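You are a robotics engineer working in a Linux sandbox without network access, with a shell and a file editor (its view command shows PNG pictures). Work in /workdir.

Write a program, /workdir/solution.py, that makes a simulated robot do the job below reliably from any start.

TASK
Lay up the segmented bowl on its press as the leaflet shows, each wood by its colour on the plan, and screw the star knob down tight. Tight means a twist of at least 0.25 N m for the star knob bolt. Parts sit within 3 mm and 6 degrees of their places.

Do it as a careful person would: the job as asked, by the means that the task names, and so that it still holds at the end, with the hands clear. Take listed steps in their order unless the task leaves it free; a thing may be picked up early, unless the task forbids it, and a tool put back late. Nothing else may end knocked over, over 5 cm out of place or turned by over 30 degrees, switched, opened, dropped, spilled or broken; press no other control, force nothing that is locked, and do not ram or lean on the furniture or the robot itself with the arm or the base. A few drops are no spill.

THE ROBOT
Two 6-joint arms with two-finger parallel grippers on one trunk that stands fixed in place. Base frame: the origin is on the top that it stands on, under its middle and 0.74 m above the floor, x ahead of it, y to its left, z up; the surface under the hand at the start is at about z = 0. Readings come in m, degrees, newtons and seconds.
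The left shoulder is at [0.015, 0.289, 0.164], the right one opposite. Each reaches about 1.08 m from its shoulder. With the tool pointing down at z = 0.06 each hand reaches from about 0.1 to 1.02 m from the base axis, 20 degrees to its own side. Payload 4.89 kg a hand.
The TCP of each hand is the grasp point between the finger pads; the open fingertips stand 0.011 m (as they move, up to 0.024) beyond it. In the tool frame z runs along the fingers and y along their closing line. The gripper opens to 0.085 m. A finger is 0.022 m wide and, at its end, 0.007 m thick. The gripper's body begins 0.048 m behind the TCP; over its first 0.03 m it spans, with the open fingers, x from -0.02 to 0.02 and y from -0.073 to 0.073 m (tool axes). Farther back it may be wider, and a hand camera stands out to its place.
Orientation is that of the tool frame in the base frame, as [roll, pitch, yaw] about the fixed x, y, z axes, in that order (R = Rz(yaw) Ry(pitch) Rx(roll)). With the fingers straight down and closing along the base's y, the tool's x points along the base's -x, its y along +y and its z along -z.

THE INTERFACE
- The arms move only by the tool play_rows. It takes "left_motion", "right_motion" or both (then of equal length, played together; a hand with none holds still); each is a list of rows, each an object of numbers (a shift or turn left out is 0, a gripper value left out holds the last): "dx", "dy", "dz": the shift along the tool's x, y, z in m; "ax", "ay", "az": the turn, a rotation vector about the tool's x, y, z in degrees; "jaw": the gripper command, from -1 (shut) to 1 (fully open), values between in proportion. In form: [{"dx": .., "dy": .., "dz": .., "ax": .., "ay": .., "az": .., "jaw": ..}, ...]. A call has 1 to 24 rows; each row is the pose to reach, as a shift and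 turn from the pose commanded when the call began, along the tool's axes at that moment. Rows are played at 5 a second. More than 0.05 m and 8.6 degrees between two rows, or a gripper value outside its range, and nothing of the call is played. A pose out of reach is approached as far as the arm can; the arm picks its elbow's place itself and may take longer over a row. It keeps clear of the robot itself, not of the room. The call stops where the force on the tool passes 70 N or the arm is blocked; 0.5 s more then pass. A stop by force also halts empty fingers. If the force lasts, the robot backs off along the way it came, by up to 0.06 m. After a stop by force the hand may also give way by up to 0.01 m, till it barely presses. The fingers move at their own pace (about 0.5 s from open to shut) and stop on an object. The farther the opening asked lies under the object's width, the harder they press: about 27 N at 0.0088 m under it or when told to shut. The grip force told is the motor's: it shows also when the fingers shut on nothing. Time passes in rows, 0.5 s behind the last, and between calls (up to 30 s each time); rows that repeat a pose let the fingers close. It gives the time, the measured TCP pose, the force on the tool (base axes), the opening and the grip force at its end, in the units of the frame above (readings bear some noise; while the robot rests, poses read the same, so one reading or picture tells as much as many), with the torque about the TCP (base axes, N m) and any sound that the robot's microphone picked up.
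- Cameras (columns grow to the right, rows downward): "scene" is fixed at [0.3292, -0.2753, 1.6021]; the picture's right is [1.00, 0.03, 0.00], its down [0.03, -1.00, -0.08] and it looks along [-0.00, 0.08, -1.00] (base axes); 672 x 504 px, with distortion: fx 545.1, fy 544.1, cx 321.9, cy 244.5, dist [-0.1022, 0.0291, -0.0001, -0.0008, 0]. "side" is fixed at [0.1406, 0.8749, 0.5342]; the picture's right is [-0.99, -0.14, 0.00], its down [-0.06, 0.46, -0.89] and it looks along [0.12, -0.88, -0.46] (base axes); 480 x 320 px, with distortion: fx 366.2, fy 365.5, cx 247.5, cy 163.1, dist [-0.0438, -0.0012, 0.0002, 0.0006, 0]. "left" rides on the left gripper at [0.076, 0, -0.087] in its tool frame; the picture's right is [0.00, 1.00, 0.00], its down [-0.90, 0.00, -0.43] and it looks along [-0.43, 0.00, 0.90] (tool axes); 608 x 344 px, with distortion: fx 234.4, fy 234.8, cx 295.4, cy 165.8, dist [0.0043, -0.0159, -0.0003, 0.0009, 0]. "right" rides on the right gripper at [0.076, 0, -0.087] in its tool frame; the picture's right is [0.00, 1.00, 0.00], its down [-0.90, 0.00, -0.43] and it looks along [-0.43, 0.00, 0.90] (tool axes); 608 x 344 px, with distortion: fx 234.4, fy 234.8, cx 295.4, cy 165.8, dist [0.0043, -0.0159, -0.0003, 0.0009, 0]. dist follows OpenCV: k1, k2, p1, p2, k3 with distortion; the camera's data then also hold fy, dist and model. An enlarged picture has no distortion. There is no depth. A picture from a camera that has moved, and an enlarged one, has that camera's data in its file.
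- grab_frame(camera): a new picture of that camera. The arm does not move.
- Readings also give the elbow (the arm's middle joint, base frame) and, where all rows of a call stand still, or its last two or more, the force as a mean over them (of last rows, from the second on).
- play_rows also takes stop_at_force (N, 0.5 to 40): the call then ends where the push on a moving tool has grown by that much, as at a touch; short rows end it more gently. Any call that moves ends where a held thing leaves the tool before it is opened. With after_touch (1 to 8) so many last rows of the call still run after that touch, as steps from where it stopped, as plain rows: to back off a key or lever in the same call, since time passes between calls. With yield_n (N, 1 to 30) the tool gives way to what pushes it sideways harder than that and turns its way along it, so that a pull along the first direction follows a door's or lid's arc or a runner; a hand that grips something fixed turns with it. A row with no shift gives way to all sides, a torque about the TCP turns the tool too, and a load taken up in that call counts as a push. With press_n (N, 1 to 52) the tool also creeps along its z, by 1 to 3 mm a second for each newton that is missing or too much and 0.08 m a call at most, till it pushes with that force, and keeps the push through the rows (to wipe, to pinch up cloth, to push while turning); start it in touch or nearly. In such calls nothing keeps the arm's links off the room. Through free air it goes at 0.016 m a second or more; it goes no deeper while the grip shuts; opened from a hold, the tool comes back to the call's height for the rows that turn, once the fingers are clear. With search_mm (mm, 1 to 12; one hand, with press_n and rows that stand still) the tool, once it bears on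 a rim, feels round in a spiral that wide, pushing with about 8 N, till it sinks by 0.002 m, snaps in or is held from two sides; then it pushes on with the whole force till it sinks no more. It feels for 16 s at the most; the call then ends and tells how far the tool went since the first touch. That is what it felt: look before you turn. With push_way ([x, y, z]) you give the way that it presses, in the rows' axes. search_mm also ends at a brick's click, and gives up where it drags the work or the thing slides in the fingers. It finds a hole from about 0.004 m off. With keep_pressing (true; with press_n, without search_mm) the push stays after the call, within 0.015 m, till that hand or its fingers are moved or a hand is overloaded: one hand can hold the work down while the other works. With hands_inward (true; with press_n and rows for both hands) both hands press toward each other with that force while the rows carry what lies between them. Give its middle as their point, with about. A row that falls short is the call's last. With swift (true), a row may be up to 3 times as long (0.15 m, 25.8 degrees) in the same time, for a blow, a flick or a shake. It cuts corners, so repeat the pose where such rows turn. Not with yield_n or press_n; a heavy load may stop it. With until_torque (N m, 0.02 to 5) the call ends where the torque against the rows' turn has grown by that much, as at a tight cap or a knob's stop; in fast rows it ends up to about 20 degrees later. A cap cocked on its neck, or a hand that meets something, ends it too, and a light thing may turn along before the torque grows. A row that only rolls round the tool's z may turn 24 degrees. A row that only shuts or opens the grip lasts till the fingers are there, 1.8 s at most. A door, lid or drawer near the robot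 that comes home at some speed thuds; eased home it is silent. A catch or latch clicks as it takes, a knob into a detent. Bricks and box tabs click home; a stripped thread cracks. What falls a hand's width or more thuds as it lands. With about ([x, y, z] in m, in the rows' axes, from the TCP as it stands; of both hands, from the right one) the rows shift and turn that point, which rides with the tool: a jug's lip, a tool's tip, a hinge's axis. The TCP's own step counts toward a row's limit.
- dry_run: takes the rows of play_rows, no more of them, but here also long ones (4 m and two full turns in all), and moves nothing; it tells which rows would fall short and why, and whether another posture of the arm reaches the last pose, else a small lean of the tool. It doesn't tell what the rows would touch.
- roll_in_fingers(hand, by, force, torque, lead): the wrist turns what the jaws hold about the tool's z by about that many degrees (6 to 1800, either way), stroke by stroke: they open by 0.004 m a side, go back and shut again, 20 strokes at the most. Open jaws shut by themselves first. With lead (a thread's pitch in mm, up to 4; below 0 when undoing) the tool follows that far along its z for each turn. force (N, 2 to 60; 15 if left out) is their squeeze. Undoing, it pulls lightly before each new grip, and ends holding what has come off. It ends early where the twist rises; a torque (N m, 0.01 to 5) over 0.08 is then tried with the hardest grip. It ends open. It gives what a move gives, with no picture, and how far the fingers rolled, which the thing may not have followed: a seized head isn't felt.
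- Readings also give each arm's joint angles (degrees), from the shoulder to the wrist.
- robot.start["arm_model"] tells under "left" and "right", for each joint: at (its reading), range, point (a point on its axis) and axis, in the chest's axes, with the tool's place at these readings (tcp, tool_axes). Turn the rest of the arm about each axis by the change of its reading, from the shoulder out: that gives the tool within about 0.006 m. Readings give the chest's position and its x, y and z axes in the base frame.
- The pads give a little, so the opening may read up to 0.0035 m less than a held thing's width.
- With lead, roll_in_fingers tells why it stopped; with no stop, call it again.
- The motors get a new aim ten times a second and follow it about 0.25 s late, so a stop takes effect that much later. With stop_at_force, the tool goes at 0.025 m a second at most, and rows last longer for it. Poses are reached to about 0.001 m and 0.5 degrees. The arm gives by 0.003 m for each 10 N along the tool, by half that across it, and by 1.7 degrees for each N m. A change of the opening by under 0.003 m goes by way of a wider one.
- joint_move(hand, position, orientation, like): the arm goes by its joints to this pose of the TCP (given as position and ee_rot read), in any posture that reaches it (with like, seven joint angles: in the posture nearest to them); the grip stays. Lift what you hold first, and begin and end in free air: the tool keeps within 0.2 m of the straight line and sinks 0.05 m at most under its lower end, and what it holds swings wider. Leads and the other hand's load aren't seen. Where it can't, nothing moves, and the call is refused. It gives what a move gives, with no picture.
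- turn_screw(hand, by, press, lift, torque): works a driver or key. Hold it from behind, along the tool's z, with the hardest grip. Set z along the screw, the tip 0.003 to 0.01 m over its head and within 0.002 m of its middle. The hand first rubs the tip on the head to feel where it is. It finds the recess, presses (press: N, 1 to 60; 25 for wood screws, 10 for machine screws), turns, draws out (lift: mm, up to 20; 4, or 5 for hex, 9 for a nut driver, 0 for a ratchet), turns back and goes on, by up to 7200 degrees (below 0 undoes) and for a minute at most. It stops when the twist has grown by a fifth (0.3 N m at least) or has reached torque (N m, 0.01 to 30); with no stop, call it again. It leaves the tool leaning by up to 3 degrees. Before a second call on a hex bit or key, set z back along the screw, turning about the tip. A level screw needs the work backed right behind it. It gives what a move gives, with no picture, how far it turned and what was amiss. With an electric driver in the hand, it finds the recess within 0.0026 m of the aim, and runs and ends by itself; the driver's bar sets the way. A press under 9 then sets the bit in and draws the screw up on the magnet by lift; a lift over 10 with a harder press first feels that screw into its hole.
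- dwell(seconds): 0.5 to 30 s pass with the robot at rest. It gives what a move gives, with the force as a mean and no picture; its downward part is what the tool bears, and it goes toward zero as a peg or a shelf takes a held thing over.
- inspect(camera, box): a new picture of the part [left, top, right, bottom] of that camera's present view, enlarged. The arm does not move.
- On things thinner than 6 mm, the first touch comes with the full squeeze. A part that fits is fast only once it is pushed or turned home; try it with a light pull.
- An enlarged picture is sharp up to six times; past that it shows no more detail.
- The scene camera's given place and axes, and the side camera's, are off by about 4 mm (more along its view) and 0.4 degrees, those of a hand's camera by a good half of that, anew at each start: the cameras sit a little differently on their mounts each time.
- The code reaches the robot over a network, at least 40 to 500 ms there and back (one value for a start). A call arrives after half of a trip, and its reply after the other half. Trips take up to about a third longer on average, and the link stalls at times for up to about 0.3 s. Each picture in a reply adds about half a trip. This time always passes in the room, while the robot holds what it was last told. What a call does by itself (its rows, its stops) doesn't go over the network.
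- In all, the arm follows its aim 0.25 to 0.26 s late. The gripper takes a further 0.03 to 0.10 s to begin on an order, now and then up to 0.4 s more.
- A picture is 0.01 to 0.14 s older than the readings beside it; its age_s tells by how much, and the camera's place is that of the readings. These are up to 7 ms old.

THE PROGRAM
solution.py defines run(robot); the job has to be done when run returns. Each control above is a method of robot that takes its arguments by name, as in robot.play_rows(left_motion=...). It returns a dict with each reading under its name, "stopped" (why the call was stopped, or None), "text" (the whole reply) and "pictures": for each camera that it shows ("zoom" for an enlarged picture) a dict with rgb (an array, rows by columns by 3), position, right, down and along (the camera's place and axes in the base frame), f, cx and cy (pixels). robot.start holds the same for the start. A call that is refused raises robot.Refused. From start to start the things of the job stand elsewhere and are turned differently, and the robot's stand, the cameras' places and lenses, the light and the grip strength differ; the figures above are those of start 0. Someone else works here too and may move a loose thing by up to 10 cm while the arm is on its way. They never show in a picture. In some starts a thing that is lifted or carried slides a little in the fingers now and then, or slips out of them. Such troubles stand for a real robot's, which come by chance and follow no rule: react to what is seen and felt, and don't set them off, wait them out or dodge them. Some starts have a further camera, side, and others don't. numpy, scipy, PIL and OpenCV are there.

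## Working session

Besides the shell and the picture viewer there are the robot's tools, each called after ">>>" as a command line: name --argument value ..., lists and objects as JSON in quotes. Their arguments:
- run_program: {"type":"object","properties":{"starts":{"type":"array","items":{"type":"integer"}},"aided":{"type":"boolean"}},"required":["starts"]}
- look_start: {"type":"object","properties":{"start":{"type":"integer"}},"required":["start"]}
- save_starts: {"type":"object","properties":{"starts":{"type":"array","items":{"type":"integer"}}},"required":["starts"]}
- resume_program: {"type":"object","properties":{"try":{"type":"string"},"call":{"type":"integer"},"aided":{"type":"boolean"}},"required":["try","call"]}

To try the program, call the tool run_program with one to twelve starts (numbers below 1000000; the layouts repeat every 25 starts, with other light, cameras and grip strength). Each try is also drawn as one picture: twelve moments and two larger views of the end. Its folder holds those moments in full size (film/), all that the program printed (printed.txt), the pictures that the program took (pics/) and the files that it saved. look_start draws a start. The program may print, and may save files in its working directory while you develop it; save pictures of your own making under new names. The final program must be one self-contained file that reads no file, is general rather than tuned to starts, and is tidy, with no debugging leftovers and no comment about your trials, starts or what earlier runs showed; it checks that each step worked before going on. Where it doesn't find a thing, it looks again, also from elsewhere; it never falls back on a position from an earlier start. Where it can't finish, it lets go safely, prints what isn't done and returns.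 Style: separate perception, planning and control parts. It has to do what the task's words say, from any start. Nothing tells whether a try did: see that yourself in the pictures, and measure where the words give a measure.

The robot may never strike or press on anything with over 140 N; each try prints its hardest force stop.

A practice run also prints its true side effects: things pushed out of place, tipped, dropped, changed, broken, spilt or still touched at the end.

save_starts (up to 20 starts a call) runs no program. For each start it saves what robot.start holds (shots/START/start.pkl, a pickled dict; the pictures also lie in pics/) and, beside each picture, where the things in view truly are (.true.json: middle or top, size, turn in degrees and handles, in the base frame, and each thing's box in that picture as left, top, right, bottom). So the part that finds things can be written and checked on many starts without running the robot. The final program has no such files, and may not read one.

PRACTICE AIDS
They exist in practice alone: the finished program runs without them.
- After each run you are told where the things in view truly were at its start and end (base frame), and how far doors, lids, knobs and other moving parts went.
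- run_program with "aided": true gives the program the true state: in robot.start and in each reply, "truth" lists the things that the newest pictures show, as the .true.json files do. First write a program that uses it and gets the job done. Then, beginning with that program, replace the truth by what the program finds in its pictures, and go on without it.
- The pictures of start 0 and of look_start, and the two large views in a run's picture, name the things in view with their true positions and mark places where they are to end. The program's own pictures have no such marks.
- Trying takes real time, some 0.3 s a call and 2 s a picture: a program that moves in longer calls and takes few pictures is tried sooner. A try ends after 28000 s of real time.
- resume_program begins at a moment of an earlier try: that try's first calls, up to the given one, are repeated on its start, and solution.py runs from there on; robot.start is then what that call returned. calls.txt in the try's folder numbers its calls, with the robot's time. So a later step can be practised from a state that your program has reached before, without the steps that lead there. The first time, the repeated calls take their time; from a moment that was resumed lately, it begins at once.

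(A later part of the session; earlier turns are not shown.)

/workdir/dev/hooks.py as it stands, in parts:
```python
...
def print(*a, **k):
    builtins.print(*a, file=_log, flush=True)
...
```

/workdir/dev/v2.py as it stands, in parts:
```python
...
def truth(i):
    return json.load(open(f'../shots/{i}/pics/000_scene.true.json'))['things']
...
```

```bash
cd /workdir; cat src/24_world.py src/23_search.py
```

```text
COUNTS = {SHORT_CREAM: 4, SHORT_BROWN: 4, LONG_RED: 4, LONG_CREAM: 4, RING: 1, PLATE: 1, WASHER: 1, BOLT: 1}
SEARCH_ORDER = ((PLATE,), (RING,), (HOLDER,), (SHORT_BROWN,), (LONG_RED,), (SHORT_CREAM, LONG_CREAM), (BOLT,), (WASHER,))
UNSEEN = Shape("what may stand on the table", "mixed", [
    box((290, 850), (-700, 700), (0, 115)), box((-100, 850), (-700, 700), (0, 40)),
    box((0, 6), (-300, 300), (0, 306), shift(590, 150) @ turn("y", 29))])
WITHIN_REACH = np.array([(-40.0, -720.0), (770.0, 560.0)])


class World:
    """What is known to stand where."""

    def __init__(self, shoulders):
        self.robot = [Thing(MAST, np.eye(4))] + [Thing(ARM_BASE, shift(x, y)) for x, y, _ in shoulders]
        self.fixtures = [Thing(UNSEEN, np.eye(4))]
        self.loose, self.seated = [], []
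        self.room = Thing(ROOM, shift(350))
        self.plan = None

    @property
    def bench(self):
        """The two far corners of the table's top."""
        return BENCH + self.room.pose[:2, 3]

    def things(self, without=None):
        everything = [self.room, *self.robot, *self.fixtures, *self.loose, *self.seated]
        return [thing for thing in everything if thing is not without]

    def near(self, thing, distance=60.0):
        return [other for other in self.things(thing) if other.distance(thing.centre) < distance + thing.shape.reach]

    def count(self, shape):
        return sum(thing.shape is shape for thing in self.seated)

    def on_press(self, shape):
        return next(thing for thing in self.seated if thing.shape is shape)

    def unseated(self):
        """The kinds of parts that have yet to go onto the press, in the leaflet's order."""
        return [shape for shape, count in COUNTS.items() if self.count(shape) < count]

    def lacking(self, shape):
        """How many things of a kind are not known."""
        return COUNTS.get(shape, 1) - sum(thing.shape is shape for thing in self.loose + self.seated)

    def missing(self):
        return [shape for shape in COUNTS if self.lacking(shape) > 0]

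    def over_press(self, place):
        return length(place[:2] - self.plan.pose[:2, 3]) < PRESS_RADIUS

    def stack_top(self):
        """The height of the press with what is seated on it."""
        return max(thing.corners[:, 2].max() for thing in self.fixtures[:1] + self.seated)

    def level_at(self, place):
        """The height of the table, the press or its load at a place."""
        column = spaced((*place[:2], 0), (*place[:2], 130), 66)
        solid = np.min([thing.distance(column) for thing in self.fixtures[:1] + self.seated], 0) < 0.5
        return column[np.flatnonzero(solid).max(initial=0), 2]

    def levels_near(self, place):
        """The heights at which a part near a place may rest."""
        return sorted({self.level_at(place + offset) for offset in 14 * heading(np.arange(0, 360, 90))})

    def resting_place(self, place):
        """Where the middle of a part would be that had come down at a place."""
        return np.array([*place[:2], max(self.levels_near(place)) + 14])

    def backdrop(self, picture, without=None):
        """For each pixel of a picture, the colour that what is known would give it."""
        places = picture.on_level(picture.pixels, 0.0)
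        ahead = (places - picture.eye) @ picture.pose[:3, 2] > 0
        table = ahead & np.all((places[..., :2] > self.bench[0] + 12) & (places[..., :2] < self.bench[1] - 12), -1)
        labels = np.where(table, colour_index("table"), colour_index("mixed"))
        press, *leaflet = self.fixtures
        labels[silhouette(picture, press)] = colour_index("tan")
        for colour, covered in self.plan.coloured(picture):
            labels[covered & ahead] = colour_index(colour)
        for thing in [Thing(DISC, press.pose), *self.seated, *sorted(self.loose, key=lambda other: other.centre[2])]:
            if thing is not without:
                labels[silhouette(picture, thing)] = colour_index(thing.shape.colour)
        for thing in leaflet + self.robot:
            labels[grown(silhouette(picture, thing), 4)] = colour_index("mixed")
        return labels

    def table_tint(self, views):
        """How the camera that took some views sees the bare table."""
        return np.median(np.vstack([
            picture.tints[(self.backdrop(picture) == colour_index("table")) & ~robot_silhouette(picture, balls)]
            for picture, balls in views]), 0)

    def odd_places(self, view):
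        """Places at which a view shows the colour of a missing part; what it sees at a flat angle does not count."""
        picture, backdrop = view[0], self.backdrop(view[0])
        pixels = [pixel for shape in self.missing() for pixel in likely_places(view, shape, backdrop, 4)]
        rough = [self.resting_place(picture.on_level(pixel, 25.0)) for pixel in pixels]
        places = [self.resting_place(picture.on_level(pixel, place[2])) for pixel, place in zip(pixels, rough)]
        return [place for place in places if unit(picture.eye - place)[2] > 0.55
                and all(thing.distance(place) > 6 for thing in self.fixtures[1:] + self.robot)]

    def find_fixtures(self, view, balls):
        """Finds the press with its plan, and the leaflet."""
        finder = Finder(view, balls, self.robot, 18, WITHIN_REACH)
        press, leaflet = finder.find([PRESS], least_score=0.6), finder.find([LEAFLET], least_score=0.12)
        if not press:
            raise Trouble("the press is not in sight")
        self.plan = fit_plan(Plan.read(view, press[0]), [(view, balls)], press, np.zeros(6), (6, 3, 2))[0]
        self.fixtures = [Thing(PRESS, self.plan.pose), *leaflet]
        self.room = Thing(ROOM, shift(*self.plan.pose[:2, 3]))

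    def find_loose(self, view, balls, doubt):
        """Replaces what is known of the things at ease by what a top view of the whole table shows."""
        finder = Finder(view, balls, self.robot, doubt, self.bench)
        self.loose = [thing for thing in self.loose if not thing.at_ease]
        for thing in self.fixtures + self.seated + self.loose:
            finder.account_for(thing)
        for shapes in SEARCH_ORDER:
            wanted = [shape for shape in shapes if self.lacking(shape) > 0]
            for thing in finder.find(wanted, sum(map(self.lacking, wanted))) if wanted else ():
                if self.lacking(thing.shape) > 0:
                    self.loose.append(by_its_holes(view, thing) if thing.shape is RING else
                                      self.propped(thing) if thing.shape is BOLT else thing)

    def propped(self, bolt):
        """A lying bolt, with its tip raised onto what is under it."""
        underside = spaced((4.6, 0, -SHAFT_LENGTH), (4.6, 0, -30), 30)
        for angle in np.arange(0, 15, 0.5):
            pose = bolt.pose @ shift(21, 0, 11) @ turn("y", angle) @ shift(-21, 0, -11)
            if self.fixtures[0].distance(carry(pose, underside)).min() > -0.5:
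                return Thing(BOLT, pose)
        return bolt

    def forget_near(self, place):
        """Forgets the loose parts at a place, so that they are looked for afresh."""
        self.loose = [thing for thing in self.loose
                      if thing.shape not in COUNTS or length(thing.centre[:2] - place[:2]) > 25]

    def seats(self, shape):
        """The poses in which a kind of part may go onto the press now."""
        if shape in TURNED_PARTS:
            below, height = {PLATE: (RING, RING_HEIGHT - SPIGOT_HEIGHT), WASHER: (PLATE, RECESS_FLOOR),
                             BOLT: (WASHER, WASHER_HEIGHT)}[shape]
            x, y, z = (self.plan.seats(RING)[0] if below is RING else self.on_press(below).pose)[:3, 3]
            return [flat(x, y, z + height, yaw) for yaw in range(0, 360, 30)]
        return [seat for seat in self.plan.seats(shape)
                if all(length(seat[:3, 3] - thing.pose[:3, 3]) > 10 for thing in self.seated)]

    def note_seated(self, thing):
        self.loose.remove(thing)
        self.seated.append(thing)

    def note_loose(self, thing):
        self.seated.remove(thing)
        self.loose.append(thing)

    def note_found(self, thing):
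        self.loose.append(thing)
        if thing.shape is self.unseated()[0] and any(map(thing.sits_at, self.seats(thing.shape))):
            self.note_seated(thing)


# how often each colour is seen as each colour; then come the plan's white fields and, as a row, anything else
SEEN_AS = np.array([[0.88, 0.04, 0.02, 0.02, 0.01, 0.01, 0.01, 0.01],
                    [0.04, 0.50, 0.20, 0.05, 0.01, 0.07, 0.01, 0.12],
                    [0.01, 0.04, 0.54, 0.28, 0.01, 0.02, 0.01, 0.09],
                    [0.01, 0.02, 0.07, 0.64, 0.16, 0.07, 0.02, 0.01],
                    [0.01, 0.01, 0.02, 0.08, 0.69, 0.13, 0.05, 0.01],
                    [0.01, 0.08, 0.06, 0.05, 0.04, 0.70, 0.05, 0.01],
                    [0.01, 0.01, 0.01, 0.01, 0.04, 0.03, 0.88, 0.01],
                    [0.01, 0.07, 0.13, 0.04, 0.01, 0.02, 0.01, 0.71],
                    [0.10, 0.36, 0.25, 0.10, 0.03, 0.10, 0.05, 0.01]])
CLEAR_SUPPORT = 0.85
CHANCE = np.random.default_rng(0)


def colour_index(colour):
    return [*COLOURS, "white", "mixed"].index(colour)


def evidence(view, shape, backdrop):
    """For each pixel, from -1 to 1, how much better the shape explains its colour than the backdrop does."""
    picture, balls = view
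    odds = np.clip(np.log(SEEN_AS[colour_index(shape.colour)] / SEEN_AS) / 2, -1, 1).astype(np.float32)
    labels, fields, blue = colour_labels(picture), backdrop == colour_index("white"), picture.tints[..., 1]
    light = fields & np.isin(labels, [colour_index("grey"), colour_index("cream")])
    if light.any():
        labels[light & (np.abs(blue - np.median(blue[light])) < 0.06)] = colour_index("white")
    return odds[backdrop, labels] * (picture.rgb.any(-1) & ~robot_silhouette(picture, balls))


def likely_places(view, shape, backdrop, most):
    """The pixels round which a picture shows most of a shape's colour that nothing known explains."""
    picture = view[0]
    size = 0.35 * min(shape.reach, 40.0) * picture.pixels_per_mm(picture.eye * (1, 1, 0))
    promise, pixels = cv2.GaussianBlur(np.maximum(evidence(view, shape, backdrop), -0.3), (0, 0), size), []
    promise[backdrop == colour_index("mixed")] = 0
    for _ in range(most):
        _, peak, _, pixel = cv2.minMaxLoc(promise)
        if peak > 0.18:
            pixels.append(pixel)
            cv2.circle(promise, pixel, round(4 * size), 0.0, -1)
    return pixels


def covering_poses(thing, pictures, evidences, spread, axes, most):
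    """Different poses, within spread of a thing's along and about axes, in which it covers most evidence."""
    held, spread = inverse(axes) @ thing.pose, np.array(spread, float)
    points, normals = carry(held, thing.shape.surface[0]), thing.shape.surface[1] @ held[:3, :3].T

    def scores(twists):
        turns = (axes[:3, :3] @ Rotation.from_rotvec(twists[:, 3:], degrees=True).as_matrix()).swapaxes(1, 2)
        places, outward = points @ turns + carry(axes, twists[:, :3])[:, None], normals @ turns
        total = 0.1 * np.minimum(places[..., 2].min(1) + 1.5, 0)
        for picture, values in zip(pictures, evidences):
            rays = picture.eye - places
            areas = np.maximum(np.sum(outward * rays, -1), 0) / length(rays) ** 3
            covered = cv2.remap(values, picture.project(places).astype(np.float32), None, cv2.INTER_LINEAR)
            total += 4 * length(picture.eye - thing.centre) ** 2 * np.mean(areas * covered, 1) / len(pictures)
        return total

    twists = CHANCE.uniform(-spread, spread, (300 * most, 6))
    for step, kept in zip(np.geomspace(0.3, 0.012, 20), np.geomspace(20 * most, 4 * most, 20).astype(int)):
        twists = twists[np.argsort(-scores(twists))[:kept]]
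        trials = twists[:, None] + CHANCE.normal(0, step, (kept, 10, 6)) * np.minimum(spread, 80)
        trials = np.concatenate([twists[:, None], np.clip(trials, -1.5 * spread, 1.5 * spread)], 1)
        twists = trials[np.arange(kept), scores(trials.reshape(-1, 6)).reshape(kept, -1).argmax(1)]
    poses = []
    for twist in twists[np.argsort(-scores(twists))]:
        pose = Thing(thing.shape, axes @ from_twist(twist) @ held).tidied().pose
        if len(poses) < most and all(np.any(np.greater(apart(pose, other), (3, 8))) for other in poses):
            poses.append(pose)
    return poses


def sunk(thing, others):
    """Whether a pose would put a thing into the table or into another thing."""
    points = carry(thing.pose, np.vstack([thing.shape.surface[0], thing.shape.corners]))
    return min([points[:, 2].min()] + [other.distance(points).min() for other in others]) < -5


def supported(thing, others):
    """Whether a thing touches the table or another thing."""
    points = carry(thing.pose, thing.shape.skin)
    return min([points[:, 2].min()] + [other.distance(points).min() for other in others]) < 4


def colour_score(thing, views, world):
    """The mean evidence of the pixels that a thing would cover."""
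    return np.mean(np.concatenate([evidence(view, thing.shape, world.backdrop(view[0]))[silhouette(view[0], thing)]
                                   for view in views] + [[0.0]]))


def search(thing, views, world, wide, narrow, axes, most=4):
    """Finds a thing by its colour within a wide spread, then by its edges within a narrow one.

    Returns the best fit and its support.
    """
    others = world.near(thing, 90)
    evidences = [evidence(view, thing.shape, world.backdrop(view[0], thing)) for view in views]
    poses = covering_poses(thing, [picture for picture, _ in views], evidences, wide, axes, most)
    fits = [refine(Thing(thing.shape, pose), views, narrow, (4.0, 2.5, 1.5, 0.8, 0.5), others,
                   axes @ shift(*carry(inverse(axes), carry(pose, carry(inverse(thing.pose), axes[:3, 3])))))
            for pose in poses]
    return max((fit for fit in fits if not sunk(fit[0], others)), key=lambda fit: fit[1], default=(thing, 0.0))


def follow(thing, views, world, narrow, reaches, wide, axes):
    """A thing's pose near the believed one, or None. Where its edges do not fit clearly, the search is wider."""
    fit = refine(thing, views, narrow, reaches, world.near(thing), axes)
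    if fit[1] < CLEAR_SUPPORT:
        searched = search(thing, views, world, wide, narrow, axes)
        fit = searched if searched[1] > fit[1] + 0.05 else fit
    return fit[0].pose if fit[1] > thing.shape.least_support else None


def at_rest(thing, view, world, doubt):
    """The pose of a thing that rests within doubt mm of where it is believed to be."""
    narrow = np.array([doubt, doubt, 1.5, 0.7, 0.7, doubt * bool(thing.shape.period)])
    reaches = [reach for reach in (6.0, 3.0) if reach <= doubt] + [1.5, 0.8, 0.5]
    return follow(thing, [view], world, narrow, reaches, narrow * (1.5, 1.5, 0.5, 0.5, 0.5, 1.5), frame(thing.centre))


def in_hand(thing, views, world, tool):
    """The pose of a thing that the pads hold: it may have slid between them, or turned about their line."""
    believed = thing.pose
    for swing in (0, -8, 8, -16, 16):
        thing.pose = tool @ turn("y", swing) @ inverse(tool) @ believed
        pose = follow(thing, views, world, (3, 0.8, 3, 1.5, 5, 1.5), (4, 2, 1, 0.6), (14, 1, 14, 4, 30, 2), tool)
        if pose is not None:
            break
    thing.pose = believed
    return pose


def hunting_leeway(shape):
    """How far from a suspect place a part is searched for."""
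    return 15 + 0.6 * shape.reach


def guesses(shape, place, world):
    """Poses near a place from which to search for a fallen part, each with its spread: any pose, or one of rest."""
    leeway, tilt = hunting_leeway(shape), 50 if shape in (RING, PLATE) else 180
    tumbled = (frame(place - shape.heart), (leeway, leeway, 35, tilt, tilt, tilt))
    yield tumbled
    if shape is BOLT and length(place[:2] - world.plan.pose[:2, 3]) < leeway:
        for height in (20, 80):
            yield shift(*world.plan.pose[:2, 3], world.stack_top() + height), (20, 20, 25, 10, 10, 0)
    for level, rest in itertools.product(world.levels_near(place), shape.rests):
        yield frame((*(place - carry(rest, shape.heart))[:2], level)) @ rest, (leeway, leeway, 2, 0, 0, 180)
    yield from [tumbled] * 3


def anywhere(shape, place, views, world):
    """A part that lies near a place in any pose, fitted to views from several sides; None if none fits."""
    thing, support, colour = None, shape.least_support, -1.0
    for tried, (pose, spread) in enumerate(guesses(shape, place, world)):
        fit, borne_out = search(Thing(shape, pose), views, world, spread, (4, 4, 4, 8, 8, 8),
                                frame(carry(pose, shape.heart)), 12 if spread[3] else 5)
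        if shape is RING:
            fit, borne_out = refine(by_its_holes(views[0][0], fit.tidied()), views, (2,) * 6, (1.5, 0.8), world.near(fit))
        coloured = colour_score(fit, views, world)
        if coloured > 0.25 and borne_out > support and supported(fit, world.near(fit)):
            thing, support = fit.tidied(), borne_out
        colour = max(colour, coloured)
        if support > shape.least_support + 0.22 or (tried > 2 and colour < 0.1):
            break
    return thing
```

```bash
cd /workdir; ls runs | tail -14; ls runs/025_start84 | head -80; cat runs/025_start84/truth.txt | cut -c1-400 | tail -40
```

```text
023_start67
023_start68
023_start69
024_start68
025_start75
025_start77
025_start79
025_start80
025_start82
025_start84
025_start86
025_start88
025_start90
025_start93
calls.txt
film
film.png
fit001.jpg
fit001.pkl
fit002.jpg
fit002.pkl
fit003.jpg
fit003.pkl
fit004.jpg
fit004.pkl
fit005.jpg
fit005.pkl
fit006.jpg
fit006.pkl
fit007.jpg
fit007.pkl
fit008.jpg
fit008.pkl
fit009.jpg
fit009.pkl
fit010.jpg
fit010.pkl
fit011.jpg
fit011.pkl
fit012.jpg
fit012.pkl
fit013.jpg
fit013.pkl
fit014.jpg
fit014.pkl
fit015.jpg
fit015.pkl
fit016.jpg
fit016.pkl
fit017.jpg
fit017.pkl
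fit018.jpg
fit018.pkl
fit019.jpg
fit019.pkl
fit020.jpg
fit020.pkl
fit021.jpg
fit021.pkl
fit022.jpg
fit022.pkl
fit023.jpg
fit023.pkl
fit024.jpg
fit024.pkl
fit025.jpg
fit025.pkl
fit026.jpg
fit026.pkl
fit027.jpg
fit027.pkl
fit028.jpg
fit028.pkl
fit029.jpg
fit029.pkl
fit030.jpg
fit030.pkl
fit031.jpg
fit031.pkl
fit032.jpg
fit032.pkl
fit033.jpg
fit033.pkl
fit034.jpg
fit034.pkl
fit035.jpg
fit035.pkl
fit036.jpg
fit036.pkl
fit037.jpg
fit037.pkl
fit038.jpg
fit038.pkl
fit039.jpg
609 [{'name': 'short cream segment', 'centre': [0.439, -0.05, 0.048], 'size': [0.059, 0.028, 0.031], 'yaw': -89.0, 'tilt': 3, 'foot_top_z': [0.032, 0.064]}, {'name': 'short brown segment', 'centre': [0.339, -0.009, 0.048], 'size': [0.059, 0.028, 0.031], 'yaw': 45.0, 'tilt': 0, 'foot_top_z': [0.032, 0.063]}, {'name': 'short cream segment', 'centre': [0.38, -0.108, 0.048], 'size': [0.059, 0.028, 0.0
610 [{'name': 'short cream segment', 'centre': [0.439, -0.05, 0.048], 'size': [0.059, 0.028, 0.031], 'yaw': -89.0, 'tilt': 3, 'foot_top_z': [0.032, 0.064]}, {'name': 'short brown segment', 'centre': [0.339, -0.009, 0.048], 'size': [0.059, 0.028, 0.031], 'yaw': 45.0, 'tilt': 0, 'foot_top_z': [0.032, 0.063]}, {'name': 'short cream segment', 'centre': [0.38, -0.108, 0.048], 'size': [0.059, 0.028, 0.0
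611 [{'name': 'short cream segment', 'centre': [0.439, -0.05, 0.048], 'size': [0.059, 0.028, 0.031], 'yaw': -89.0, 'tilt': 3, 'foot_top_z': [0.032, 0.064]}, {'name': 'short brown segment', 'centre': [0.339, -0.009, 0.048], 'size': [0.059, 0.028, 0.031], 'yaw': 45.0, 'tilt': 0, 'foot_top_z': [0.032, 0.063]}, {'name': 'short cream segment', 'centre': [0.38, -0.108, 0.048], 'size': [0.059, 0.028, 0.0
612 [{'name': 'short cream segment', 'centre': [0.439, -0.05, 0.048], 'size': [0.059, 0.028, 0.031], 'yaw': -89.0, 'tilt': 3, 'foot_top_z': [0.032, 0.064]}, {'name': 'short brown segment', 'centre': [0.339, -0.009, 0.048], 'size': [0.059, 0.028, 0.031], 'yaw': 45.0, 'tilt': 0, 'foot_top_z': [0.032, 0.063]}, {'name': 'short cream segment', 'centre': [0.38, -0.108, 0.048], 'size': [0.059, 0.028, 0.0
674 [{'name': 'short cream segment', 'centre': [0.438, -0.05, 0.047], 'size': [0.059, 0.028, 0.031], 'yaw': -89.0, 'tilt': 0, 'foot_top_z': [0.032, 0.063]}, {'name': 'short brown segment', 'centre': [0.339, -0.009, 0.047], 'size': [0.059, 0.028, 0.031], 'yaw': 45.0, 'tilt': 0, 'foot_top_z': [0.032, 0.063]}, {'name': 'short cream segment', 'centre': [0.38, -0.108, 0.047], 'size': [0.059, 0.028, 0.0
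675 [{'name': 'short cream segment', 'centre': [0.438, -0.05, 0.047], 'size': [0.059, 0.028, 0.031], 'yaw': -89.0, 'tilt': 0, 'foot_top_z': [0.032, 0.063]}, {'name': 'short brown segment', 'centre': [0.339, -0.009, 0.047], 'size': [0.059, 0.028, 0.031], 'yaw': 45.0, 'tilt': 0, 'foot_top_z': [0.032, 0.063]}, {'name': 'short cream segment', 'centre': [0.38, -0.108, 0.047], 'size': [0.059, 0.028, 0.0
676 [{'name': 'short cream segment', 'centre': [0.438, -0.05, 0.047], 'size': [0.059, 0.028, 0.031], 'yaw': -89.0, 'tilt': 0, 'foot_top_z': [0.032, 0.063]}, {'name': 'short brown segment', 'centre': [0.339, -0.009, 0.047], 'size': [0.059, 0.028, 0.031], 'yaw': 45.0, 'tilt': 0, 'foot_top_z': [0.032, 0.063]}, {'name': 'short cream segment', 'centre': [0.38, -0.108, 0.047], 'size': [0.059, 0.028, 0.0
677 [{'name': 'short cream segment', 'centre': [0.438, -0.05, 0.047], 'size': [0.059, 0.028, 0.031], 'yaw': -89.0, 'tilt': 0, 'foot_top_z': [0.032, 0.063]}, {'name': 'short brown segment', 'centre': [0.339, -0.009, 0.047], 'size': [0.059, 0.028, 0.031], 'yaw': 45.0, 'tilt': 0, 'foot_top_z': [0.032, 0.063]}, {'name': 'short cream segment', 'centre': [0.38, -0.108, 0.047], 'size': [0.059, 0.028, 0.0
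678 [{'name': 'short cream segment', 'centre': [0.438, -0.05, 0.047], 'size': [0.059, 0.028, 0.031], 'yaw': -89.0, 'tilt': 0, 'foot_top_z': [0.032, 0.063]}, {'name': 'short brown segment', 'centre': [0.339, -0.009, 0.047], 'size': [0.059, 0.028, 0.031], 'yaw': 45.0, 'tilt': 0, 'foot_top_z': [0.032, 0.063]}, {'name': 'short cream segment', 'centre': [0.38, -0.108, 0.047], 'size': [0.059, 0.028, 0.0
679 [{'name': 'short cream segment', 'centre': [0.438, -0.05, 0.047], 'size': [0.059, 0.028, 0.031], 'yaw': -89.0, 'tilt': 0, 'foot_top_z': [0.032, 0.063]}, {'name': 'short brown segment', 'centre': [0.339, -0.009, 0.047], 'size': [0.059, 0.028, 0.031], 'yaw': 45.0, 'tilt': 0, 'foot_top_z': [0.032, 0.063]}, {'name': 'short cream segment', 'centre': [0.38, -0.108, 0.047], 'size': [0.059, 0.028, 0.0
680 [{'name': 'short cream segment', 'centre': [0.438, -0.05, 0.047], 'size': [0.059, 0.028, 0.031], 'yaw': -89.0, 'tilt': 0, 'foot_top_z': [0.032, 0.063]}, {'name': 'short brown segment', 'centre': [0.339, -0.009, 0.047], 'size': [0.059, 0.028, 0.031], 'yaw': 45.0, 'tilt': 0, 'foot_top_z': [0.032, 0.063]}, {'name': 'short cream segment', 'centre': [0.38, -0.108, 0.047], 'size': [0.059, 0.028, 0.0
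681 [{'name': 'short cream segment', 'centre': [0.438, -0.05, 0.047], 'size': [0.059, 0.028, 0.031], 'yaw': -89.0, 'tilt': 0, 'foot_top_z': [0.032, 0.063]}, {'name': 'short brown segment', 'centre': [0.339, -0.009, 0.047], 'size': [0.059, 0.028, 0.031], 'yaw': 45.0, 'tilt': 0, 'foot_top_z': [0.032, 0.063]}, {'name': 'short cream segment', 'centre': [0.38, -0.108, 0.047], 'size': [0.059, 0.028, 0.0
682 [{'name': 'short cream segment', 'centre': [0.438, -0.05, 0.047], 'size': [0.059, 0.028, 0.031], 'yaw': -89.0, 'tilt': 0, 'foot_top_z': [0.032, 0.063]}, {'name': 'short brown segment', 'centre': [0.339, -0.009, 0.047], 'size': [0.059, 0.028, 0.031], 'yaw': 45.0, 'tilt': 0, 'foot_top_z': [0.032, 0.063]}, {'name': 'short cream segment', 'centre': [0.38, -0.108, 0.047], 'size': [0.059, 0.028, 0.0
719 [{'name': 'short cream segment', 'centre': [0.438, -0.05, 0.047], 'size': [0.059, 0.028, 0.031], 'yaw': -89.0, 'tilt': 0, 'foot_top_z': [0.032, 0.063]}, {'name': 'short brown segment', 'centre': [0.339, -0.009, 0.047], 'size': [0.059, 0.028, 0.031], 'yaw': 45.0, 'tilt': 0, 'foot_top_z': [0.032, 0.063]}, {'name': 'short cream segment', 'centre': [0.38, -0.108, 0.047], 'size': [0.059, 0.028, 0.0
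720 [{'name': 'short cream segment', 'centre': [0.438, -0.05, 0.047], 'size': [0.059, 0.028, 0.031], 'yaw': -89.0, 'tilt': 0, 'foot_top_z': [0.032, 0.063]}, {'name': 'short brown segment', 'centre': [0.339, -0.009, 0.047], 'size': [0.059, 0.028, 0.031], 'yaw': 45.0, 'tilt': 0, 'foot_top_z': [0.032, 0.063]}, {'name': 'short cream segment', 'centre': [0.38, -0.108, 0.047], 'size': [0.059, 0.028, 0.0
721 [{'name': 'short cream segment', 'centre': [0.438, -0.05, 0.047], 'size': [0.059, 0.028, 0.031], 'yaw': -89.0, 'tilt': 0, 'foot_top_z': [0.032, 0.063]}, {'name': 'short brown segment', 'centre': [0.339, -0.009, 0.047], 'size': [0.059, 0.028, 0.031], 'yaw': 45.0, 'tilt': 0, 'foot_top_z': [0.032, 0.063]}, {'name': 'short cream segment', 'centre': [0.38, -0.108, 0.047], 'size': [0.059, 0.028, 0.0
722 [{'name': 'short cream segment', 'centre': [0.438, -0.05, 0.047], 'size': [0.059, 0.028, 0.031], 'yaw': -89.0, 'tilt': 0, 'foot_top_z': [0.032, 0.063]}, {'name': 'short brown segment', 'centre': [0.339, -0.009, 0.047], 'size': [0.059, 0.028, 0.031], 'yaw': 45.0, 'tilt': 0, 'foot_top_z': [0.032, 0.063]}, {'name': 'short cream segment', 'centre': [0.38, -0.108, 0.047], 'size': [0.059, 0.028, 0.0
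723 [{'name': 'short cream segment', 'centre': [0.438, -0.05, 0.047], 'size': [0.059, 0.028, 0.031], 'yaw': -89.0, 'tilt': 0, 'foot_top_z': [0.032, 0.063]}, {'name': 'short brown segment', 'centre': [0.339, -0.009, 0.047], 'size': [0.059, 0.028, 0.031], 'yaw': 45.0, 'tilt': 0, 'foot_top_z': [0.032, 0.063]}, {'name': 'short cream segment', 'centre': [0.38, -0.108, 0.047], 'size': [0.059, 0.028, 0.0
724 [{'name': 'short cream segment', 'centre': [0.438, -0.05, 0.047], 'size': [0.059, 0.028, 0.031], 'yaw': -89.0, 'tilt': 0, 'foot_top_z': [0.032, 0.063]}, {'name': 'short brown segment', 'centre': [0.339, -0.009, 0.047], 'size': [0.059, 0.028, 0.031], 'yaw': 45.0, 'tilt': 0, 'foot_top_z': [0.032, 0.063]}, {'name': 'short cream segment', 'centre': [0.38, -0.108, 0.047], 'size': [0.059, 0.028, 0.0
725 [{'name': 'short cream segment', 'centre': [0.438, -0.05, 0.047], 'size': [0.059, 0.028, 0.031], 'yaw': -89.0, 'tilt': 0, 'foot_top_z': [0.032, 0.063]}, {'name': 'short brown segment', 'centre': [0.339, -0.009, 0.047], 'size': [0.059, 0.028, 0.031], 'yaw': 45.0, 'tilt': 0, 'foot_top_z': [0.032, 0.063]}, {'name': 'short cream segment', 'centre': [0.38, -0.108, 0.047], 'size': [0.059, 0.028, 0.0
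726 [{'name': 'short cream segment', 'centre': [0.438, -0.05, 0.047], 'size': [0.059, 0.028, 0.031], 'yaw': -89.0, 'tilt': 0, 'foot_top_z': [0.032, 0.063]}, {'name': 'short brown segment', 'centre': [0.339, -0.009, 0.047], 'size': [0.059, 0.028, 0.031], 'yaw': 45.0, 'tilt': 0, 'foot_top_z': [0.032, 0.063]}, {'name': 'short cream segment', 'centre': [0.38, -0.108, 0.047], 'size': [0.059, 0.028, 0.0
727 [{'name': 'short cream segment', 'centre': [0.438, -0.05, 0.047], 'size': [0.059, 0.028, 0.031], 'yaw': -89.0, 'tilt': 0, 'foot_top_z': [0.032, 0.063]}, {'name': 'short brown segment', 'centre': [0.339, -0.009, 0.047], 'size': [0.059, 0.028, 0.031], 'yaw': 45.0, 'tilt': 0, 'foot_top_z': [0.032, 0.063]}, {'name': 'short cream segment', 'centre': [0.38, -0.108, 0.047], 'size': [0.059, 0.028, 0.0
794 [{'name': 'short cream segment', 'centre': [0.438, -0.05, 0.047], 'size': [0.059, 0.028, 0.031], 'yaw': -89.0, 'tilt': 0, 'foot_top_z': [0.032, 0.063]}, {'name': 'short brown segment', 'centre': [0.339, -0.009, 0.047], 'size': [0.059, 0.028, 0.031], 'yaw': 45.0, 'tilt': 0, 'foot_top_z': [0.032, 0.063]}, {'name': 'short cream segment', 'centre': [0.38, -0.108, 0.047], 'size': [0.059, 0.028, 0.0
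795 [{'name': 'short cream segment', 'centre': [0.438, -0.05, 0.047], 'size': [0.059, 0.028, 0.031], 'yaw': -89.0, 'tilt': 0, 'foot_top_z': [0.032, 0.063]}, {'name': 'short brown segment', 'centre': [0.339, -0.009, 0.047], 'size': [0.059, 0.028, 0.031], 'yaw': 45.0, 'tilt': 0, 'foot_top_z': [0.032, 0.063]}, {'name': 'short cream segment', 'centre': [0.38, -0.108, 0.047], 'size': [0.059, 0.028, 0.0
796 [{'name': 'short cream segment', 'centre': [0.438, -0.05, 0.047], 'size': [0.059, 0.028, 0.031], 'yaw': -89.0, 'tilt': 0, 'foot_top_z': [0.032, 0.063]}, {'name': 'short brown segment', 'centre': [0.339, -0.009, 0.047], 'size': [0.059, 0.028, 0.031], 'yaw': 45.0, 'tilt': 0, 'foot_top_z': [0.032, 0.063]}, {'name': 'short cream segment', 'centre': [0.38, -0.108, 0.047], 'size': [0.059, 0.028, 0.0
797 [{'name': 'short cream segment', 'centre': [0.438, -0.05, 0.047], 'size': [0.059, 0.028, 0.031], 'yaw': -89.0, 'tilt': 0, 'foot_top_z': [0.032, 0.063]}, {'name': 'short brown segment', 'centre': [0.339, -0.009, 0.047], 'size': [0.059, 0.028, 0.031], 'yaw': 45.0, 'tilt': 0, 'foot_top_z': [0.032, 0.063]}, {'name': 'short cream segment', 'centre': [0.38, -0.108, 0.047], 'size': [0.059, 0.028, 0.0
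798 [{'name': 'short cream segment', 'centre': [0.438, -0.05, 0.047], 'size': [0.059, 0.028, 0.031], 'yaw': -89.0, 'tilt': 0, 'foot_top_z': [0.032, 0.063]}, {'name': 'short brown segment', 'centre': [0.339, -0.009, 0.047], 'size': [0.059, 0.028, 0.031], 'yaw': 45.0, 'tilt': 0, 'foot_top_z': [0.032, 0.063]}, {'name': 'short cream segment', 'centre': [0.38, -0.108, 0.047], 'size': [0.059, 0.028, 0.0
799 [{'name': 'short cream segment', 'centre': [0.438, -0.05, 0.047], 'size': [0.059, 0.028, 0.031], 'yaw': -89.0, 'tilt': 0, 'foot_top_z': [0.032, 0.063]}, {'name': 'short brown segment', 'centre': [0.339, -0.009, 0.047], 'size': [0.059, 0.028, 0.031], 'yaw': 45.0, 'tilt': 0, 'foot_top_z': [0.032, 0.063]}, {'name': 'short cream segment', 'centre': [0.38, -0.108, 0.047], 'size': [0.059, 0.028, 0.0
800 [{'name': 'short cream segment', 'centre': [0.438, -0.05, 0.047], 'size': [0.059, 0.028, 0.031], 'yaw': -89.0, 'tilt': 0, 'foot_top_z': [0.032, 0.063]}, {'name': 'short brown segment', 'centre': [0.339, -0.009, 0.047], 'size': [0.059, 0.028, 0.031], 'yaw': 45.0, 'tilt': 0, 'foot_top_z': [0.032, 0.063]}, {'name': 'short cream segment', 'centre': [0.38, -0.108, 0.047], 'size': [0.059, 0.028, 0.0
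801 [{'name': 'short cream segment', 'centre': [0.438, -0.05, 0.047], 'size': [0.059, 0.028, 0.031], 'yaw': -89.0, 'tilt': 0, 'foot_top_z': [0.032, 0.063]}, {'name': 'short brown segment', 'centre': [0.339, -0.009, 0.047], 'size': [0.059, 0.028, 0.031], 'yaw': 45.0, 'tilt': 0, 'foot_top_z': [0.032, 0.063]}, {'name': 'short cream segment', 'centre': [0.38, -0.108, 0.047], 'size': [0.059, 0.028, 0.0
802 [{'name': 'short cream segment', 'centre': [0.438, -0.05, 0.047], 'size': [0.059, 0.028, 0.031], 'yaw': -89.0, 'tilt': 0, 'foot_top_z': [0.032, 0.063]}, {'name': 'short brown segment', 'centre': [0.339, -0.009, 0.047], 'size': [0.059, 0.028, 0.031], 'yaw': 45.0, 'tilt': 0, 'foot_top_z': [0.032, 0.063]}, {'name': 'short cream segment', 'centre': [0.38, -0.108, 0.047], 'size': [0.059, 0.028, 0.0
818 [{'name': 'short cream segment', 'centre': [0.438, -0.05, 0.047], 'size': [0.059, 0.028, 0.031], 'yaw': -89.0, 'tilt': 0, 'foot_top_z': [0.032, 0.063]}, {'name': 'short brown segment', 'centre': [0.339, -0.009, 0.047], 'size': [0.059, 0.028, 0.031], 'yaw': 45.0, 'tilt': 0, 'foot_top_z': [0.032, 0.063]}, {'name': 'short cream segment', 'centre': [0.38, -0.108, 0.047], 'size': [0.059, 0.028, 0.0
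819 [{'name': 'short cream segment', 'centre': [0.438, -0.05, 0.047], 'size': [0.059, 0.028, 0.031], 'yaw': -89.0, 'tilt': 0, 'foot_top_z': [0.032, 0.063]}, {'name': 'short brown segment', 'centre': [0.339, -0.009, 0.047], 'size': [0.059, 0.028, 0.031], 'yaw': 45.0, 'tilt': 0, 'foot_top_z': [0.032, 0.063]}, {'name': 'short cream segment', 'centre': [0.38, -0.108, 0.047], 'size': [0.059, 0.028, 0.0
820 [{'name': 'short cream segment', 'centre': [0.438, -0.05, 0.047], 'size': [0.059, 0.028, 0.031], 'yaw': -89.0, 'tilt': 0, 'foot_top_z': [0.032, 0.063]}, {'name': 'short brown segment', 'centre': [0.339, -0.009, 0.047], 'size': [0.059, 0.028, 0.031], 'yaw': 45.0, 'tilt': 0, 'foot_top_z': [0.032, 0.063]}, {'name': 'short cream segment', 'centre': [0.38, -0.108, 0.047], 'size': [0.059, 0.028, 0.0
821 [{'name': 'short cream segment', 'centre': [0.438, -0.05, 0.047], 'size': [0.059, 0.028, 0.031], 'yaw': -89.0, 'tilt': 0, 'foot_top_z': [0.032, 0.063]}, {'name': 'short brown segment', 'centre': [0.339, -0.009, 0.047], 'size': [0.059, 0.028, 0.031], 'yaw': 45.0, 'tilt': 0, 'foot_top_z': [0.032, 0.063]}, {'name': 'short cream segment', 'centre': [0.38, -0.108, 0.047], 'size': [0.059, 0.028, 0.0
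822 [{'name': 'short cream segment', 'centre': [0.438, -0.05, 0.047], 'size': [0.059, 0.028, 0.031], 'yaw': -89.0, 'tilt': 0, 'foot_top_z': [0.032, 0.063]}, {'name': 'short brown segment', 'centre': [0.339, -0.009, 0.047], 'size': [0.059, 0.028, 0.031], 'yaw': 45.0, 'tilt': 0, 'foot_top_z': [0.032, 0.063]}, {'name': 'short cream segment', 'centre': [0.38, -0.108, 0.047], 'size': [0.059, 0.028, 0.0
823 [{'name': 'short cream segment', 'centre': [0.438, -0.05, 0.047], 'size': [0.059, 0.028, 0.031], 'yaw': -89.0, 'tilt': 0, 'foot_top_z': [0.032, 0.063]}, {'name': 'short brown segment', 'centre': [0.339, -0.009, 0.047], 'size': [0.059, 0.028, 0.031], 'yaw': 45.0, 'tilt': 0, 'foot_top_z': [0.032, 0.063]}, {'name': 'short cream segment', 'centre': [0.38, -0.108, 0.047], 'size': [0.059, 0.028, 0.0
824 [{'name': 'short cream segment', 'centre': [0.438, -0.05, 0.047], 'size': [0.059, 0.028, 0.031], 'yaw': -89.0, 'tilt': 0, 'foot_top_z': [0.032, 0.063]}, {'name': 'short brown segment', 'centre': [0.339, -0.009, 0.047], 'size': [0.059, 0.028, 0.031], 'yaw': 45.0, 'tilt': 0, 'foot_top_z': [0.032, 0.063]}, {'name': 'short cream segment', 'centre': [0.38, -0.108, 0.047], 'size': [0.059, 0.028, 0.0
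825 [{'name': 'short cream segment', 'centre': [0.438, -0.05, 0.047], 'size': [0.059, 0.028, 0.031], 'yaw': -89.0, 'tilt': 0, 'foot_top_z': [0.032, 0.063]}, {'name': 'short brown segment', 'centre': [0.339, -0.009, 0.047], 'size': [0.059, 0.028, 0.031], 'yaw': 45.0, 'tilt': 0, 'foot_top_z': [0.032, 0.063]}, {'name': 'short cream segment', 'centre': [0.38, -0.108, 0.047], 'size': [0.059, 0.028, 0.0
826 [{'name': 'short cream segment', 'centre': [0.438, -0.05, 0.047], 'size': [0.059, 0.028, 0.031], 'yaw': -89.0, 'tilt': 0, 'foot_top_z': [0.032, 0.063]}, {'name': 'short brown segment', 'centre': [0.339, -0.009, 0.047], 'size': [0.059, 0.028, 0.031], 'yaw': 45.0, 'tilt': 0, 'foot_top_z': [0.032, 0.063]}, {'name': 'short cream segment', 'centre': [0.38, -0.108, 0.047], 'size': [0.059, 0.028, 0.0
```

```bash
cd /workdir; python - <<'E'
import ast
last={}
for l in open('runs/025_start84/truth.txt'):
    n,r=l.split(' ',1)
    t=ast.literal_eval(r)
    if int(n)<540: continue
    s=sorted((x['name'][:10],tuple(int(c*1000) for c in x['centre']),x['tilt']) for x in t if x['name'].startswith('long cream') or 'ring' in x['name'])
    k=[(a,tuple(round(c/6) for c in b)) for a,b,_ in s]
    if k!=last: print(n,s)
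    last=k
E
grep -n "trouble\|==\|hunt" runs/025_start84/printed.txt | tail -25 | cut -c1-200
```

```text
604 [('long cream', (315, -77, 65), 0), ('long cream', (353, 14, 65), 0), ('long cream', (407, -116, 66), 11), ('long cream', (451, -23, 67), 30)]
674 [('long cream', (315, -77, 65), 0), ('long cream', (354, 15, 65), 0), ('long cream', (407, -114, 65), 0), ('long cream', (591, -34, 11), 0)]
```

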